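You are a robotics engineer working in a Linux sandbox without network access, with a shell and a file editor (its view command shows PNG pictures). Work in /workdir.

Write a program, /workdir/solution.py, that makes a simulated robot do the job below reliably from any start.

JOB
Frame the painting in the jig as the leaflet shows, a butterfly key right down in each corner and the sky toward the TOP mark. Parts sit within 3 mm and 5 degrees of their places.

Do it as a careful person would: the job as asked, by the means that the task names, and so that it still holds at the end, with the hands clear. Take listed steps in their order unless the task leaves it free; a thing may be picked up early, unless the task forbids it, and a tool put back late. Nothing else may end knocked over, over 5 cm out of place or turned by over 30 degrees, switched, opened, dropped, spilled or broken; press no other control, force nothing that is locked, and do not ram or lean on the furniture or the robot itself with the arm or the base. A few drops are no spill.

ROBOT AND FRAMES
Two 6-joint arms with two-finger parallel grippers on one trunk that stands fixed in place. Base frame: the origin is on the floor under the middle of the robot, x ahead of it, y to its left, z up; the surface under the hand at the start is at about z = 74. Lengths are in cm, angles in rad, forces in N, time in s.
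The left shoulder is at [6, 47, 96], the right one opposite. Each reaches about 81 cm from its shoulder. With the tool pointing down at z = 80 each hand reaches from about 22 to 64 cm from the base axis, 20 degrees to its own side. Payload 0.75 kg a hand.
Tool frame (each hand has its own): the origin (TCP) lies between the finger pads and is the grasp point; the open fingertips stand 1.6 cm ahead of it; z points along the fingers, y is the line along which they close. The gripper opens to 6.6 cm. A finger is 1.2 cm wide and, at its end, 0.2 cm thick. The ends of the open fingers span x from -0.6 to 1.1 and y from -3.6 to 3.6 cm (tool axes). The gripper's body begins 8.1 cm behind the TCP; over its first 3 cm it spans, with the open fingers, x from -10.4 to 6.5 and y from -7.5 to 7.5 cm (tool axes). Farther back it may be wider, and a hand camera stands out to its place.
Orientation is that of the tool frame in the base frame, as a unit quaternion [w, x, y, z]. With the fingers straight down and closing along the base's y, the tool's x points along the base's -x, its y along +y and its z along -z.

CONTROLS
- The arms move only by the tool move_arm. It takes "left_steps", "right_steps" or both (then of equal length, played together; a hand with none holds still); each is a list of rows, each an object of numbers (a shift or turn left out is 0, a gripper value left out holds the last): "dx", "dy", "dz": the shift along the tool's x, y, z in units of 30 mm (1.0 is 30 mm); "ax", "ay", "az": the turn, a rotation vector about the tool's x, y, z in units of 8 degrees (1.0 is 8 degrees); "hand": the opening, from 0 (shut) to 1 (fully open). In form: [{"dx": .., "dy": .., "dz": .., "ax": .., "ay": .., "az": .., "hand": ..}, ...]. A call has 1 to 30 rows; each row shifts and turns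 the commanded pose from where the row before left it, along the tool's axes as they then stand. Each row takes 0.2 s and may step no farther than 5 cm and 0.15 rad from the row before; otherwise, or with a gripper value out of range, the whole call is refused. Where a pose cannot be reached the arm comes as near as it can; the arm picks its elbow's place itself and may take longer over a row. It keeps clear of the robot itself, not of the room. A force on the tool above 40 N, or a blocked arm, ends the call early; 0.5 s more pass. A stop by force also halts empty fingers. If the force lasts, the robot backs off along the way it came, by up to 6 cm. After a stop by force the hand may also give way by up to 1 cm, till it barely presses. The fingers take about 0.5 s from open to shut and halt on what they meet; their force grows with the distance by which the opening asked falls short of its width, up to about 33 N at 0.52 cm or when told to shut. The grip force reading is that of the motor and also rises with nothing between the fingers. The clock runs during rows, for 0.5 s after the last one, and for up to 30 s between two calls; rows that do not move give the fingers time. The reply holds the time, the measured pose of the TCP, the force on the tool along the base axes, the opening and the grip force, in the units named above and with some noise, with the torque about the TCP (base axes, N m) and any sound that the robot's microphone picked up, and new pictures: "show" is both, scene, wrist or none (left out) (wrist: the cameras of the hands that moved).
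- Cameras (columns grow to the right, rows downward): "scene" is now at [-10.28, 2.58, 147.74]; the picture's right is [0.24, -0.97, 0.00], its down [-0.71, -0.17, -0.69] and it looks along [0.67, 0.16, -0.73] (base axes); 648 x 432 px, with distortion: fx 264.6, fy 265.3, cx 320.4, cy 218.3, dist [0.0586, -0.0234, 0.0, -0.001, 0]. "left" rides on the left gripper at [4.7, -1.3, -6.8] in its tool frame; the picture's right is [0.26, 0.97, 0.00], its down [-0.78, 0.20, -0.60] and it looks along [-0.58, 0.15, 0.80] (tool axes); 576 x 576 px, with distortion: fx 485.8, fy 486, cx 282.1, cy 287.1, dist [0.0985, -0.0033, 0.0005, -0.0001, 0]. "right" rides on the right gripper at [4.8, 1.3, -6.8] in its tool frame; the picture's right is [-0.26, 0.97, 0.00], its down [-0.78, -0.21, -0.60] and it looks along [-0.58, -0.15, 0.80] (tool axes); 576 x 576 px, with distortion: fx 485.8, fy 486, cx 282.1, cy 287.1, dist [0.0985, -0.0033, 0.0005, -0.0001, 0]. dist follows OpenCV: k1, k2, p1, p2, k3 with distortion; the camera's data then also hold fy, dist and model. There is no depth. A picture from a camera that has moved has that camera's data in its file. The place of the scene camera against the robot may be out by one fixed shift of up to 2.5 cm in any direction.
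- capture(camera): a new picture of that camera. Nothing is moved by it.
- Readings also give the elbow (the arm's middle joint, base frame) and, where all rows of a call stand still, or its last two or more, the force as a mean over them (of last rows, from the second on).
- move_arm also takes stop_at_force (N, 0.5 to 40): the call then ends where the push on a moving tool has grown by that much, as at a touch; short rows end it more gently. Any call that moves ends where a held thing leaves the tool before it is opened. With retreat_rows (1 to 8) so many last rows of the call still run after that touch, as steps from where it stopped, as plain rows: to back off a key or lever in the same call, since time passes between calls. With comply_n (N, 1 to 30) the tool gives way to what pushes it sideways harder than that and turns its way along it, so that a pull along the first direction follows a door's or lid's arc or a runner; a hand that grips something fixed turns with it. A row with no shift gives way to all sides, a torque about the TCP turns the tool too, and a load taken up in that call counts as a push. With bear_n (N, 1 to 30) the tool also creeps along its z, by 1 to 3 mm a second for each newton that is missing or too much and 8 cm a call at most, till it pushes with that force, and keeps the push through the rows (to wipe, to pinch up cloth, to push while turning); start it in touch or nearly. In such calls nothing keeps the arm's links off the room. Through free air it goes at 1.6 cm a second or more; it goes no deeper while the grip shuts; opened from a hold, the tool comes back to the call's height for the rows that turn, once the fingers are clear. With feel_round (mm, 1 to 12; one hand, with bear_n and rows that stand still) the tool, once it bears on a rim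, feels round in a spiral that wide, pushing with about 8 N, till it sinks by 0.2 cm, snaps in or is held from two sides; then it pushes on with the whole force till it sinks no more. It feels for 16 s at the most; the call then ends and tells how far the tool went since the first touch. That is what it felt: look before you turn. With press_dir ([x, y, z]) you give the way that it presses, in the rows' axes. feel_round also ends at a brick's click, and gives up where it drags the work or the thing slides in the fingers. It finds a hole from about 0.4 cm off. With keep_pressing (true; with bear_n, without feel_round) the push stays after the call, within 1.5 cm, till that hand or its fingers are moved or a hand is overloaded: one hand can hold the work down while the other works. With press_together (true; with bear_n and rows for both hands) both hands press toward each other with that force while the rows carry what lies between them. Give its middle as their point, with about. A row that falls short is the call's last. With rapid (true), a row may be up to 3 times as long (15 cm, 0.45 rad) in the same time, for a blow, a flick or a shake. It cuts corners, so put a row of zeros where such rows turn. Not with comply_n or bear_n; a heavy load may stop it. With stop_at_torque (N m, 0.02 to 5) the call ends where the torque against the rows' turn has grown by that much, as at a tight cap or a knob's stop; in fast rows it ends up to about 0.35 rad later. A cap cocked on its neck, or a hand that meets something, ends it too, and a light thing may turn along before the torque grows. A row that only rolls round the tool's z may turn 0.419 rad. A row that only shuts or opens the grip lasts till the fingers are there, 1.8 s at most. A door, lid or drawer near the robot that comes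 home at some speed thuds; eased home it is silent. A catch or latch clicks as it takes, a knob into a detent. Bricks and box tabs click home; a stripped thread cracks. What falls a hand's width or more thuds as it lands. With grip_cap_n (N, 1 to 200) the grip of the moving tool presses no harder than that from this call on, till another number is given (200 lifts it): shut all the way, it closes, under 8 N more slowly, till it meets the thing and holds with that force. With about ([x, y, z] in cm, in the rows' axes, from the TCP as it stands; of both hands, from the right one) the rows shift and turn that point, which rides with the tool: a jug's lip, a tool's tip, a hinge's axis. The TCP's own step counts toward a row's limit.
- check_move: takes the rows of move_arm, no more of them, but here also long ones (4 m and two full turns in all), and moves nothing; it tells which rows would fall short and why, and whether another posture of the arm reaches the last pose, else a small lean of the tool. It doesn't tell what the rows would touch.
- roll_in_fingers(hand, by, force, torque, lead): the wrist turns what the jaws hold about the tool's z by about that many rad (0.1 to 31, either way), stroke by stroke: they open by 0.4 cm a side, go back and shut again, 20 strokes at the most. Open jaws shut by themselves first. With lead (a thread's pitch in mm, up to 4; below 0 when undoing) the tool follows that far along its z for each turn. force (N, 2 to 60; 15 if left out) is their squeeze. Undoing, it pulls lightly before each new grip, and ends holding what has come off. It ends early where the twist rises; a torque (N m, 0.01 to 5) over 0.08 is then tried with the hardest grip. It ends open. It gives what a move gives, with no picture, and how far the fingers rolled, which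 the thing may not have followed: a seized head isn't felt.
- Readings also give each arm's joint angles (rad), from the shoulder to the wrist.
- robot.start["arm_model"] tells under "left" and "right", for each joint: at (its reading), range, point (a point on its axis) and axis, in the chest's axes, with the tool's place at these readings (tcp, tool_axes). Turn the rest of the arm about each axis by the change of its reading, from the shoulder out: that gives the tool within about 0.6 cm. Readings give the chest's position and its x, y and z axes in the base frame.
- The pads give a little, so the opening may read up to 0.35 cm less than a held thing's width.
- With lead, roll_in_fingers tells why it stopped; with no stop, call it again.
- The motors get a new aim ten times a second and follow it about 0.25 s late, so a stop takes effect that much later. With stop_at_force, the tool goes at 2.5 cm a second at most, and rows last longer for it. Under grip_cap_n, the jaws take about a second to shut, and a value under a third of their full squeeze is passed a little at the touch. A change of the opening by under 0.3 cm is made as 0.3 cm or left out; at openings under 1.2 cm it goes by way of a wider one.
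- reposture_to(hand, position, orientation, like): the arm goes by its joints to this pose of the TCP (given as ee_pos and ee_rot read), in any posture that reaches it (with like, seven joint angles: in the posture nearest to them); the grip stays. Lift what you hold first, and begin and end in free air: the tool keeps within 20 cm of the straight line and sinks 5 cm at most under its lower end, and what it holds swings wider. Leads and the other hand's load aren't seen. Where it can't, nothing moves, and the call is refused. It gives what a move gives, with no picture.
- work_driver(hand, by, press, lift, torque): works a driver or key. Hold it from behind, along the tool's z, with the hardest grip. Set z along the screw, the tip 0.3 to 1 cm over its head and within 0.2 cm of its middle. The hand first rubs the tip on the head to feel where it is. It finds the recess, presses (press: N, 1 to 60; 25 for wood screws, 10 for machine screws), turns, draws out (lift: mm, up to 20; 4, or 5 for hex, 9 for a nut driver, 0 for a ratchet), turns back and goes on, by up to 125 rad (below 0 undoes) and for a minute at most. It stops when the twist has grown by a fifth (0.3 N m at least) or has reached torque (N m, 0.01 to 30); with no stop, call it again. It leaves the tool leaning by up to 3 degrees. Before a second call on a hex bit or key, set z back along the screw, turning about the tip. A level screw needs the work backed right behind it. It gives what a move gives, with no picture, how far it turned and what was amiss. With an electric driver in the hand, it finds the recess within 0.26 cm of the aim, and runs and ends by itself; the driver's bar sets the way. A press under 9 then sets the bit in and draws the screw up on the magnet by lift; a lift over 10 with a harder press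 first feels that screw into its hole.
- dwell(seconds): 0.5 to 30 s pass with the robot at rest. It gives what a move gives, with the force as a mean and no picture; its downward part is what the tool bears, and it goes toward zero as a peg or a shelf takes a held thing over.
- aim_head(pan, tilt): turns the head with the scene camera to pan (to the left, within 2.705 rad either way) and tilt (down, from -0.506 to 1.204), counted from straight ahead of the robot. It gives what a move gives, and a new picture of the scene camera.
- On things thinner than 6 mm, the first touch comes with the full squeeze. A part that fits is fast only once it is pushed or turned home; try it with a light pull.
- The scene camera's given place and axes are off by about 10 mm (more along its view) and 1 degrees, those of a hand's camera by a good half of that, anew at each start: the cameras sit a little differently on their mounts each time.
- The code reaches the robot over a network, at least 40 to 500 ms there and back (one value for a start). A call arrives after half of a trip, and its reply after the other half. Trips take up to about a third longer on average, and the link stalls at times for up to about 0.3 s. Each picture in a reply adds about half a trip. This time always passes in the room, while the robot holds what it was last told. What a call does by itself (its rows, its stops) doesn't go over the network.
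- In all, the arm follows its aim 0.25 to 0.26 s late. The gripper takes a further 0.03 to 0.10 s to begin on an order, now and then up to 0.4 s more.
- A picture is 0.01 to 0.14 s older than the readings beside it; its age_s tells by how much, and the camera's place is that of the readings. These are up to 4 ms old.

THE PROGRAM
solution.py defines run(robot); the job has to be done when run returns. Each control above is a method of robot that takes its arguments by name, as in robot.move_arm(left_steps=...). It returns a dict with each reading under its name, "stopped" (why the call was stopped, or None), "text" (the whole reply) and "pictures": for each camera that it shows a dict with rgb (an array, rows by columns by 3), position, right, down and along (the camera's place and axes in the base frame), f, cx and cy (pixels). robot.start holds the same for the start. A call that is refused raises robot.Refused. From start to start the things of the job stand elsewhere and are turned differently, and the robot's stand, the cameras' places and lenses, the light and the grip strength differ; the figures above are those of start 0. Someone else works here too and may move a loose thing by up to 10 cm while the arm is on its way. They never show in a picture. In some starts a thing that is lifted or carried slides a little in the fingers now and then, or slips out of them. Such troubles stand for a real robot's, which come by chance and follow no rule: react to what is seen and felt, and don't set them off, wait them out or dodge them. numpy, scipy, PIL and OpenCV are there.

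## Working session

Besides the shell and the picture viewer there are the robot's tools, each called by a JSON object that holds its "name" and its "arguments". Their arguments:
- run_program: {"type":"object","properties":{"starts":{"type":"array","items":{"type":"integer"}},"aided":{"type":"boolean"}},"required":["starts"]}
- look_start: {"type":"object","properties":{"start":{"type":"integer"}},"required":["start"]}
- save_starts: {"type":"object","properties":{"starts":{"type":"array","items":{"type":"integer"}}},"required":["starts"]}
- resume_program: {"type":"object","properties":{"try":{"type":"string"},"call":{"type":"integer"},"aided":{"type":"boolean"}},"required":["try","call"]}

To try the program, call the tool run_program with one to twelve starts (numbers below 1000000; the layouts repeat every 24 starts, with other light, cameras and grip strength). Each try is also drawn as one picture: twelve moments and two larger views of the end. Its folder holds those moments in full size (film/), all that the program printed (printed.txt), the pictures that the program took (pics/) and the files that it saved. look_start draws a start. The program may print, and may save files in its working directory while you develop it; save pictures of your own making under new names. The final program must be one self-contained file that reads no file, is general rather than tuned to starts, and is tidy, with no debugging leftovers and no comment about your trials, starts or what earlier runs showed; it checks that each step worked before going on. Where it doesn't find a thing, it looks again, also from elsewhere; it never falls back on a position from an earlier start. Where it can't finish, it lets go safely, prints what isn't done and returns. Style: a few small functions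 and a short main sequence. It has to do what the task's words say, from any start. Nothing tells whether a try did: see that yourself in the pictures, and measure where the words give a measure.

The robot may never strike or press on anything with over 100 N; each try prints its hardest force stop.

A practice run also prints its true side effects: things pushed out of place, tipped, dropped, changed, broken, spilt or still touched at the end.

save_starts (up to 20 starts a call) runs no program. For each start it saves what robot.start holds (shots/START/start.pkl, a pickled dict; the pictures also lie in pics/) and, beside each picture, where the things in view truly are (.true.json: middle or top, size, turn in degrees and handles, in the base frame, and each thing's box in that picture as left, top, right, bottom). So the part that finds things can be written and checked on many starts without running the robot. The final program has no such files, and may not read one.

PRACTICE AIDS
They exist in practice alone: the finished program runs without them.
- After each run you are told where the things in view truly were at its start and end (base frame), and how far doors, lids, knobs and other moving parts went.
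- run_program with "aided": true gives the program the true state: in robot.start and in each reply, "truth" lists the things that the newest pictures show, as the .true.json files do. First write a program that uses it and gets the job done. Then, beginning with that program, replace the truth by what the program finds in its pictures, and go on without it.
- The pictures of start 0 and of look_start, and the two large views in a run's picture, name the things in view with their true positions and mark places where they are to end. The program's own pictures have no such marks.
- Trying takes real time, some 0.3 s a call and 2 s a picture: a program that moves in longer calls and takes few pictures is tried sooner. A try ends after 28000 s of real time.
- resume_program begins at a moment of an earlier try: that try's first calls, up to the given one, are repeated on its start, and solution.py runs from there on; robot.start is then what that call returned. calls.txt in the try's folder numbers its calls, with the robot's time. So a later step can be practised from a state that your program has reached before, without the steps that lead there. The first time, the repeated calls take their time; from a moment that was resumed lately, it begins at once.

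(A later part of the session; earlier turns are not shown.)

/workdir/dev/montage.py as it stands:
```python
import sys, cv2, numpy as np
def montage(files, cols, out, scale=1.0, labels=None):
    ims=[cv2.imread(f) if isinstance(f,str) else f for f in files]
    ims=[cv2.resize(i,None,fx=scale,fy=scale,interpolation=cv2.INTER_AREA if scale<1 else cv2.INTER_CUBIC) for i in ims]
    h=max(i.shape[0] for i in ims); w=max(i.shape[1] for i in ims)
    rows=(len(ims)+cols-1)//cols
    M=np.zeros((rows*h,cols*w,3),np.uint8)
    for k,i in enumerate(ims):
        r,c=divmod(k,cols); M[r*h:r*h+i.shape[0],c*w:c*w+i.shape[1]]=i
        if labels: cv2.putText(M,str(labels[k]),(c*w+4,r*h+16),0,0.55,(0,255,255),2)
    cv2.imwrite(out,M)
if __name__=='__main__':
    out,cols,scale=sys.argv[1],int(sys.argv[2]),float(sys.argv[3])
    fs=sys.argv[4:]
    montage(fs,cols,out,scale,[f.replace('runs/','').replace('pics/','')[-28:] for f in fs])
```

```bash
cd /workdir; grep -l leaflet shots/*/pics/*.true.json | head; grep -ho '{"name": "frame leaflet"[^}]*}' shots/*/pics/*.true.json | head -20
cat > dev/base.py <<'E'
import numpy as np, cv2, pickle
from scipy.spatial.transform import Rotation as Rot

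def quat2R(q): return Rot.from_quat([q[1],q[2],q[3],q[0]]).as_matrix()
DOWN=np.diag([-1.,1.,-1.])
def Rz(d): return Rot.from_euler('z',d,degrees=True).as_matrix()
def Ry(d): return Rot.from_euler('y',d,degrees=True).as_matrix()
def Rx(d): return Rot.from_euler('x',d,degrees=True).as_matrix()
class Arm:
    def __init__(s,robot,side):
        s.robot=robot; s.side=side; s.take(robot.start); s.cp,s.cR=s.p.copy(),s.R.copy()
    def take(s,r):
        s.r=r; s.p=np.array(r[s.side+'_ee_pos']); s.R=quat2R(r[s.side+'_ee_rot'])
    def rows(s,p,R,step=3.5,turn=0.13,hand=None,n=1):
        p=np.array(p,float)
        rv=Rot.from_matrix(s.cR.T@R).as_rotvec()
        n=max(n,int(np.ceil(max(np.linalg.norm(p-s.cp)/step,np.linalg.norm(rv)/turn))))
        d=(p-s.cp)/n; out=[]; Rc=s.cR
        for i in range(n):
            t=Rc.T@d/3; a=np.degrees(rv/n)/8
            row=dict(dx=t[0],dy=t[1],dz=t[2],ax=a[0],ay=a[1],az=a[2])
            row={k:float(v) for k,v in row.items()}
            if hand is not None: row['hand']=hand
            out.append(row); Rc=Rc@Rot.from_rotvec(rv/n).as_matrix()
        s.cp,s.cR=p,R
        return out
    def go(s,p,R,show='none',step=3.5,hand=None,n=1,**kw):
        rows=s.rows(p,R,step=step,hand=hand,n=n)
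        while rows:
            part,rows=rows[:30],rows[30:]
            r=s.robot.move_arm(**{s.side+'_steps':part},show=show if not rows else 'none',**kw)
        s.take(r)
        print(s.side,'cmd',np.round(s.cp,2),'err',np.round(s.p-s.cp,2),'rot',np.round(np.degrees(Rot.from_matrix(s.R@s.cR.T).as_rotvec()),2),'F',r[s.side+'_contact_force'],r['stopped'],r['clock'])
        return r
E
cat dev/base.py > solution.py; cat >> solution.py <<'E'
def run(robot):
    L,R=Arm(robot,'left'),Arm(robot,'right')
    r=L.go([30,45,105],DOWN)
    print(r['text']); print([k for k in r])
    r=R.go([52,-3,96],Ry(-30)@Rz(10)@DOWN,show='wrist')
    print(r['text'])
    for y in (-14,-4,6,14):
        R.go([62,y,97],Ry(-30)@Rz(10)@DOWN,show='wrist')
    for y in (14,6,-4,-14):
        R.go([60,y,87],Ry(-30)@Rz(10)@DOWN,show='wrist')
    R.go([35,-45,100],DOWN)
    robot.aim_head(pan=0,tilt=0.85)
E
```

```text
shots/22/pics/000_left.true.json
shots/22/pics/000_right.true.json
shots/22/pics/000_scene.true.json
shots/5/pics/000_left.true.json
shots/5/pics/000_right.true.json
shots/5/pics/000_scene.true.json
{"name": "frame leaflet", "centre": [76.5, -0.5, 87.3], "size": [42.0, 19.3, 26.5], "yaw": -83.0, "tilt": 0, "foot_top_z": [74.0, 100.5], "box": [-23, 297, 151, 592]}
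{"name": "frame leaflet", "centre": [76.5, -0.5, 87.3], "size": [42.0, 19.3, 26.5], "yaw": -83.0, "tilt": 0, "foot_top_z": [74.0, 100.5], "box": [213, 382, 587, 592]}
{"name": "frame leaflet", "centre": [76.5, -0.5, 87.3], "size": [42.0, 19.3, 26.5], "yaw": -83.0, "tilt": 0, "foot_top_z": [74.0, 100.5], "box": [272, 131, 395, 223]}
{"name": "frame leaflet", "centre": [71.6, -11.5, 87.3], "size": [42.0, 19.3, 26.5], "yaw": -89.0, "tilt": 0, "foot_top_z": [74.0, 100.5]}
{"name": "frame leaflet", "centre": [71.6, -11.5, 87.3], "size": [42.0, 19.3, 26.5], "yaw": -89.0, "tilt": 0, "foot_top_z": [74.0, 100.5], "box": [45, 349, 587, 592]}
{"name": "frame leaflet", "centre": [71.6, -11.5, 87.3], "size": [42.0, 19.3, 26.5], "yaw": -89.0, "tilt": 0, "foot_top_z": [74.0, 100.5], "box": [210, 33, 345, 148]}
```

{"name": "run_program", "arguments": {"starts": [0], "aided": true}}

```text
start 0: the program ran to its end; ended at 17 s after 12 calls; force stops 0; side effects: none; picture: runs/004_start0/film.png
truly, at the start (base frame, cm): walnut rail middle [42.6, 14.7, 74.9], turned 0.0 degrees; butterfly key middle [67.1, -17.8, 74.8], turned -158.0 degrees; walnut rail middle [45.8, 22.2, 74.9], turned 8.0 degrees; butterfly key middle [67.2, -22.9, 74.8], turned -89.0 degrees; walnut rail middle [43.6, 33.9, 74.9], turned 155.0 degrees; butterfly key middle [62.4, -32.1, 74.8], turned -107.0 degrees; walnut rail middle [62.1, 29.5, 74.9], turned -85.0 degrees; butterfly key middle [51.7, -38.0, 74.8], turned -20.0 degrees; barn panel middle [43.3, -30.9, 75.0], turned -162.0 degrees; spruce panel middle [49.5, -17.6, 75.0], turned -101.0 degrees; floor slat middle [45.7, 44.3, 74.7], turned -1.0 degrees; floor slat middle [45.7, 50.9, 74.7], turned 1.0 degrees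; carrier end middle [61.0, 50.5, 81.5], turned -180.0 degrees; floor slat middle [45.7, 57.5, 74.7], turned 0.0 degrees
truly, at the end (base frame, cm): walnut rail middle [42.6, 14.7, 74.9], turned 0.0 degrees; butterfly key middle [67.1, -17.8, 74.8], turned -158.0 degrees; walnut rail middle [45.8, 22.2, 74.9], turned 8.0 degrees; butterfly key middle [67.2, -22.9, 74.8], turned -89.0 degrees; walnut rail middle [43.6, 33.9, 74.9], turned 155.0 degrees; butterfly key middle [62.4, -32.1, 74.8], turned -107.0 degrees; walnut rail middle [62.1, 29.5, 74.9], turned -85.0 degrees; butterfly key middle [51.7, -38.0, 74.8], turned -20.0 degrees; barn panel middle [43.3, -30.9, 75.0], turned -162.0 degrees; spruce panel middle [49.5, -17.6, 75.0], turned -101.0 degrees; floor slat middle [45.7, 44.3, 74.7], turned -1.0 degrees; floor slat middle [45.7, 50.9, 74.7], turned 1.0 degrees; floor slat middle [45.7, 57.5, 74.7], turned 0.0 degrees; bit holder middle [41.7, 65.5, 74.8], turned 0.0 degrees; carrier end middle [61.0, 50.5, 81.5], turned -180.0 degrees; handle key middle [43.1, 74.2, 77.3], turned 0.0 degrees
16.69]
left joints allow a turn about the tool's z of: [3.142, -2.967]
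chest position: [0.0, -0.01, 95.98]
chest axes: [[1.0, 0.0, 0.0], [0.0, 1.0, 0.0], [0.0, 0.0, 1.0]]
head pan, tilt: [0.243, 0.815]
['stopped', 'text', 'clock', 'left_ee_pos', 'left_ee_rot', 'left_contact_force', 'left_ft_torque', 'left_finger_gap', 'left_finger_force', 'left_joint angles', 'left_elbow', 'right_ee_pos', 'right_ee_rot', 'right_contact_force', 'right_ft_torque', 'right_finger_gap', 'right_finger_force', 'right_joint angles', 'right_elbow', "left joints allow a turn about the tool's z of", 'chest position', 'chest axes', 'head pan, tilt', 'truth', 'pictures']
right cmd [52. -3. 96.] err [-0.48 -0.2   0.08] rot [ 0.41  1.08 -0.3 ] F [-5.8, -7.6, -2.0] None 3.3
clock: 3.3
left_ee_pos: [30.25, 44.6, 105.1]
left_ee_rot: [0.001, 0.001, 1.0, -0.002]
left_contact_force: [1.6, -0.4, 1.8]
left_ft_torque: [0.02, 0.08, 0.08]
left_finger_gap: 6.59
left_finger_force: 0.1
left_joint angles: [0.096, -0.382, 0.0, 1.984, 0.003, 1.536, 0.093]
left_elbow: [0.39, 47.49, 126.1]
right_ee_pos: [51.52, -3.2, 96.08]
right_ee_rot: [0.249, -0.081, 0.965, -0.019]
right_contact_force: [-5.8, -7.6, -2.0]
right_ft_torque: [0.02, 0.07, -0.05]
right_finger_gap: 6.59
right_finger_force: 0.1
right_joint angles: [0.885, 0.864, 0.0, 0.62, -0.393, 1.337, 0.745]
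right_elbow: [22.91, -26.38, 110.99]
right joints allow a turn about the tool's z of: [2.269, -3.665]
chest position: [0.0, -0.01, 95.98]
chest axes: [[1.0, 0.0, 0.0], [0.0, 1.0, 0.0], [0.0, 0.0, 1.0]]
head pan, tilt: [0.243, 0.815]
right cmd [ 62. -14.  97.] err [-0.21 -0.2  -0.6 ] rot [ 0.13  1.16 -0.61] F [-5.9, -4.1, -1.2] None 4.9
right cmd [62. -4. 97.] err [-0.11 -8.19 -0.84] rot [ 0.16  1.16 -0.72] F [-0.2, 0.7, 0.7] None 5.8
right cmd [62.  6. 97.] err [ -0.09 -18.18  -0.18] rot [ 0.53  0.6  -0.61] F [-3.0, -1.7, 0.1] None 6.7
right cmd [62. 14. 97.] err [ -0.11 -26.18  -0.43] rot [ 0.35  0.83 -0.9 ] F [-2.7, -1.6, 0.4] None 7.5
right cmd [60. 14. 87.] err [ -0.33 -25.99  -0.95] rot [-0.03  1.04 -0.41] F [5.6, 6.3, -0.4] None 9.0
right cmd [60.  6. 87.] err [ -0.29 -25.6   -1.22] rot [ 0.17  1.28 -0.36] F [5.8, 4.2, -1.7] None 10.2
right cmd [60. -4. 87.] err [ -0.34 -25.46  -0.81] rot [ 0.65  1.21 -0.35] F [5.6, 2.4, -1.4] None 11.4
right cmd [ 60. -14.  87.] err [ -0.19 -25.4   -1.19] rot [ 0.97  1.38 -0.27] F [6.1, 1.2, -1.5] None 12.6
right cmd [ 35. -45. 100.] err [ -0.21 -25.4   -1.24] rot [ 2.18 -0.23 -0.11] F [-3.1, 3.3, -1.3] None 15.6
```

```bash
cd /workdir; ls runs/004_start0 runs/004_start0/pics; cat runs/004_start0/calls.txt | cut -c1-200; python3 dev/montage.py dev/m.png 3 1 runs/004_start0/pics/*_right.png
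```

```text
runs/004_start0:
calls.txt
film
film.png
pics
printed.txt
solution.py

runs/004_start0/pics:
000_left.json
000_left.png
000_right.json
000_right.png
000_scene.json
000_scene.png
002_right.json
002_right.png
003_right.json
003_right.png
004_right.json
004_right.png
006_right.json
006_right.png
007_right.json
007_right.png
008_right.json
008_right.png
009_right.json
009_right.png
010_right.json
010_right.png
012_right.json
012_right.png
014_scene.json
014_scene.png
1 1.8 s move_arm
2 3.3 s move_arm
3 4.9 s move_arm
4 5.8 s move_arm
5 6.7 s move_arm
6 7.5 s move_arm
7 9.0 s move_arm
8 10.2 s move_arm
9 11.4 s move_arm
10 12.6 s move_arm
11 15.6 s move_arm
12 16.8 s aim_head
```

View /workdir/dev/m.png

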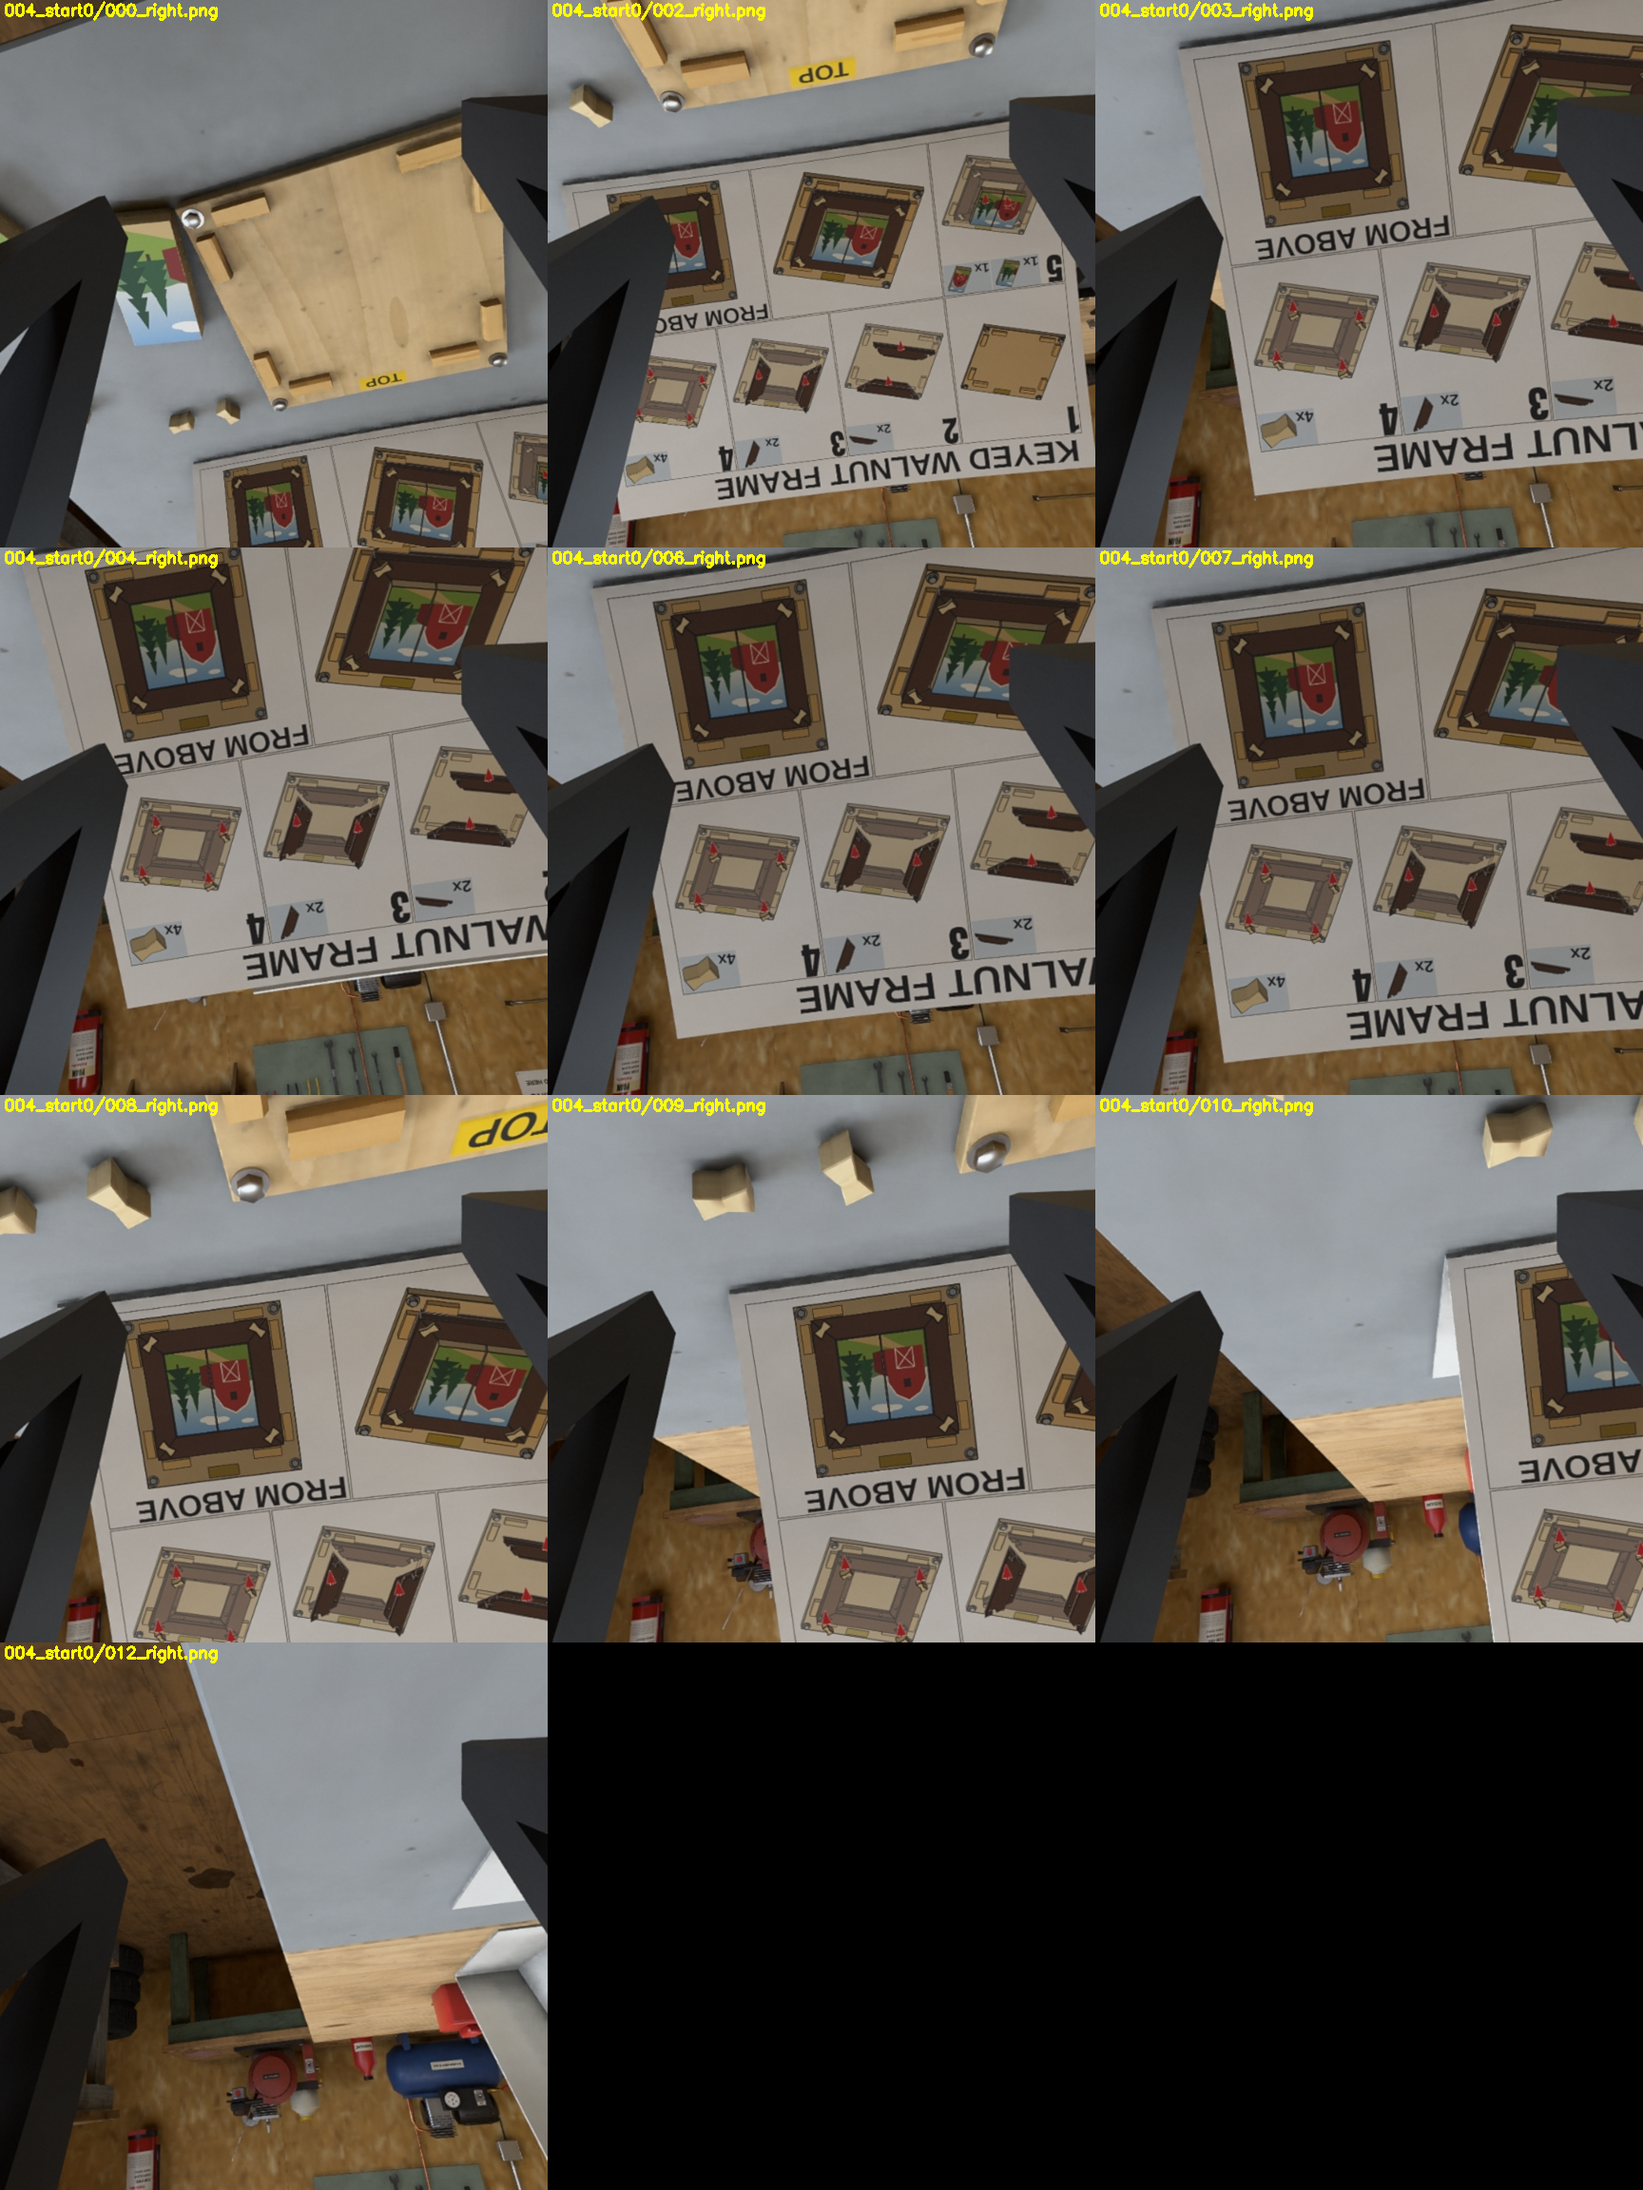

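View /workdir/runs/004_start0/film.png

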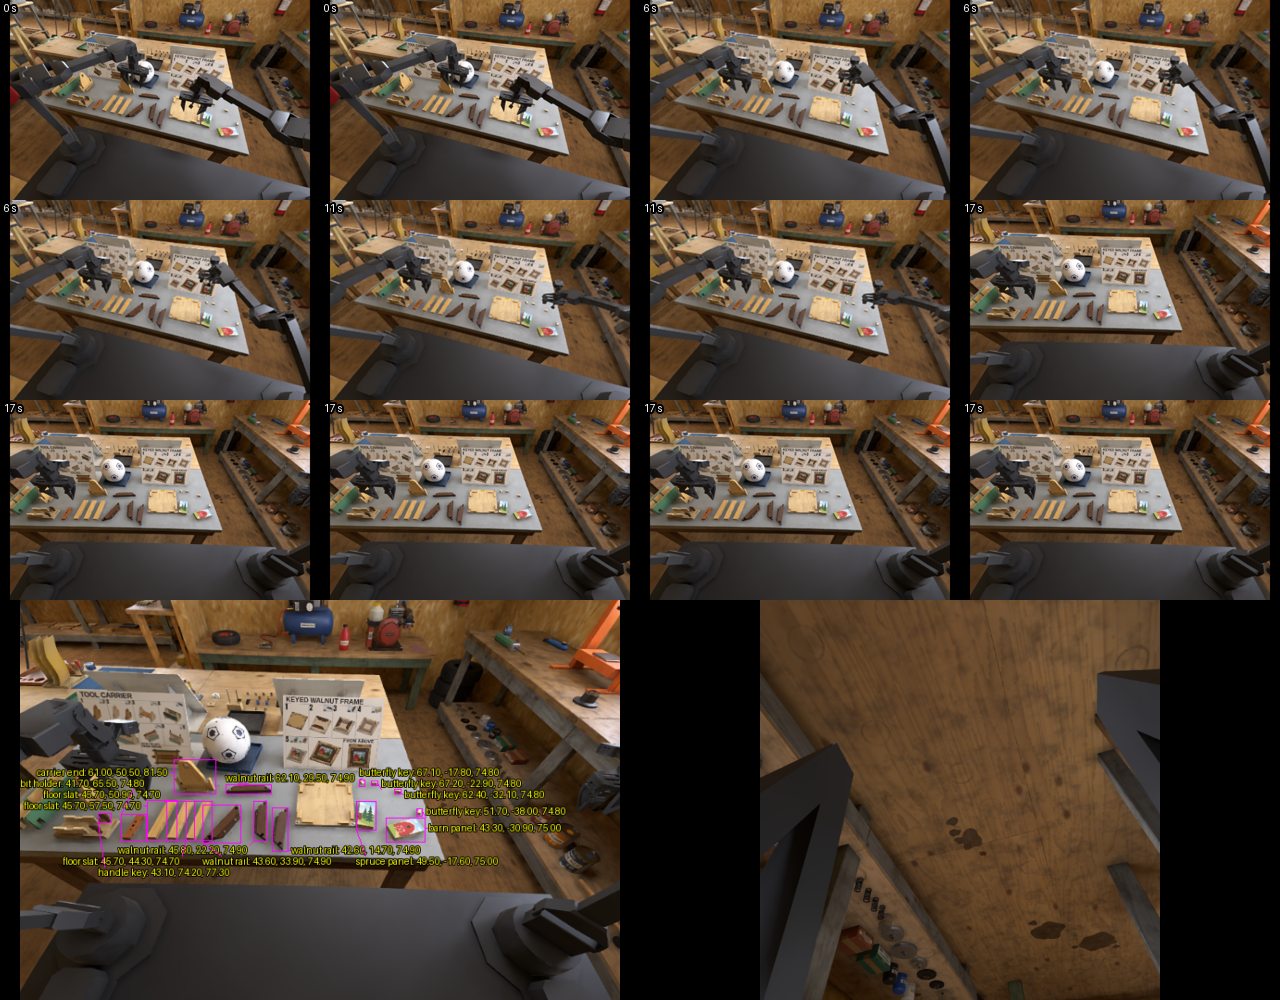

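```bash
cd /workdir; python3 - <<'E'
import cv2,numpy as np
a=cv2.imread('runs/004_start0/pics/002_right.png')[::-1,::-1][20:460]
b=cv2.imread('runs/004_start0/pics/008_right.png')[::-1,::-1][0:400]
a=cv2.resize(a,None,fx=2.8,fy=2.8,interpolation=cv2.INTER_CUBIC);b=cv2.resize(b,None,fx=2.8,fy=2.8,interpolation=cv2.INTER_CUBIC)
m=np.vstack([a,b]); m=(255*(m/255.)**0.7).astype(np.uint8)
cv2.imwrite('dev/m.png',m)
E
```

```text
(no output)
```

View /workdir/dev/m.png

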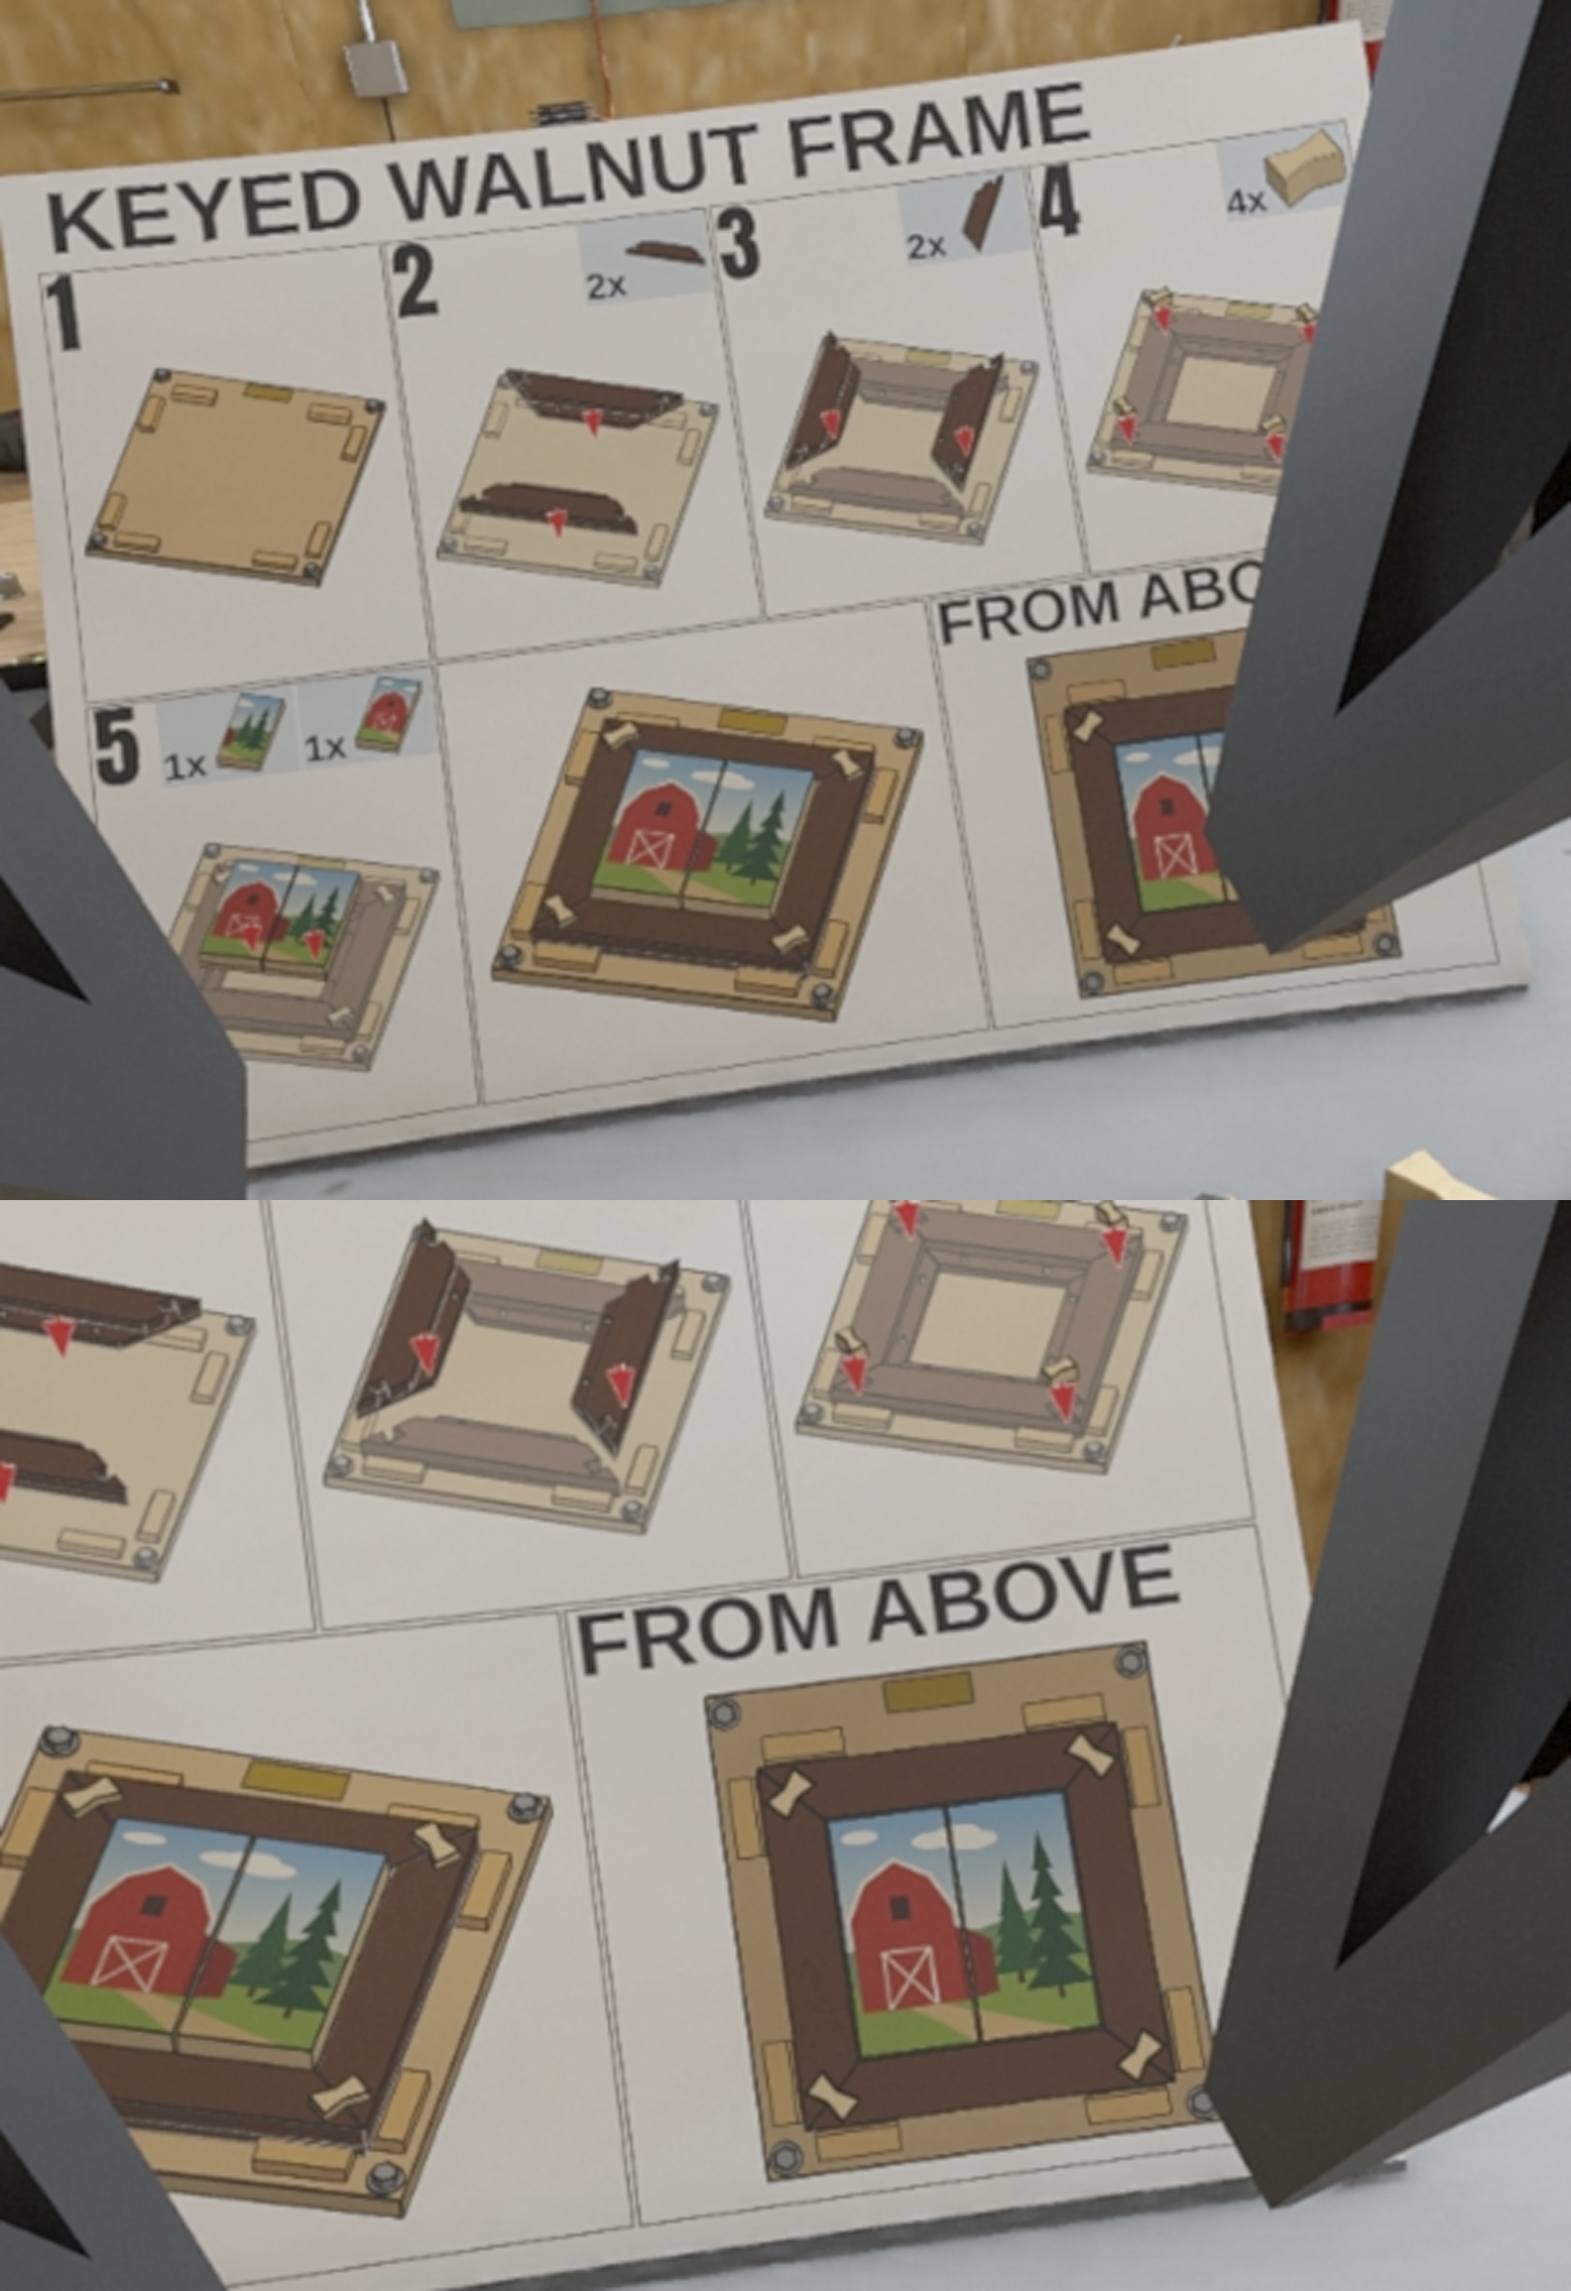

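```bash
cd /workdir; cat > dev/cam.py <<'E'
import numpy as np, cv2, json
class Cam:
    def __init__(s,d,rgb=None):
        s.p=np.array(d['position'],float); R=np.array([d['right'],d['down'],d['along']],float).T
        u,_,vt=np.linalg.svd(R); s.R=u@vt
        s.f=np.array([d['f'],d.get('fy',d['f'])]); s.c=np.array([d['cx'],d['cy']]); s.dist=np.array(d['dist'],float)
        s.rgb=d.get('rgb',rgb)
    def proj(s,P):
        Q=(np.asarray(P,float)-s.p)@s.R
        x,y=Q[...,0]/Q[...,2],Q[...,1]/Q[...,2]
        k1,k2,p1,p2,k3=s.dist; r=x*x+y*y; g=1+r*(k1+r*(k2+r*k3))
        return np.stack([x*g+2*p1*x*y+p2*(r+2*x*x),y*g+p1*(r+2*y*y)+2*p2*x*y],-1)*s.f+s.c
    def ray(s,uv):
        K=np.array([[s.f[0],0,s.c[0]],[0,s.f[1],s.c[1]],[0,0,1]])
        uv=np.asarray(uv,float)
        q=cv2.undistortPoints(uv.reshape(-1,1,2),K,s.dist).reshape(uv.shape)
        return np.concatenate([q,np.ones(q.shape[:-1]+(1,))],-1)@s.R.T
    def hit(s,uv,z):
        d=s.ray(uv); return s.p+d*((z-s.p[2])/d[...,2])[...,None]
def load(path):
    path=path.replace('.png','')
    return Cam(json.load(open(path+'.json')),cv2.imread(path+'.png')[...,::-1].copy())
def top(cam,x0,x1,y0,y1,z,res):
    xs=np.arange(x1,x0,-res); ys=np.arange(y1,y0,-res)
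    X,Y=np.meshgrid(xs,ys,indexing='ij')
    uv=cam.proj(np.stack([X,Y,np.full_like(X,z)],-1)).astype(np.float32)
    return cv2.remap(cam.rgb,uv[...,0],uv[...,1],cv2.INTER_CUBIC)
E
cd dev; python3 - <<'E'
from cam import *
from montage import montage
ims=[]
for s in range(24):
    c=load(f'../shots/{s}/pics/000_scene')
    im=top(c,15,85,-50,55,75,0.25)[...,::-1].copy()
    for x in range(20,90,10): cv2.line(im,(0,int((85-x)*4)),(12,int((85-x)*4)),(0,0,255),1); 
    cv2.line(im,(0,int((85-50)*4)),(420,int((85-50)*4)),(0,0,255),1); cv2.line(im,(220,0),(220,280),(0,0,255),1)
    for sy in (47,-47):
        for r in (60,70): cv2.circle(im,(int((55-sy)*4),int((85-6)*4)),r*4,(255,0,0) if r==60 else (255,255,0),1)
    ims.append(im)
montage(ims,4,'m.png',1,list(range(24)))
E
```

```text
(no output)
```

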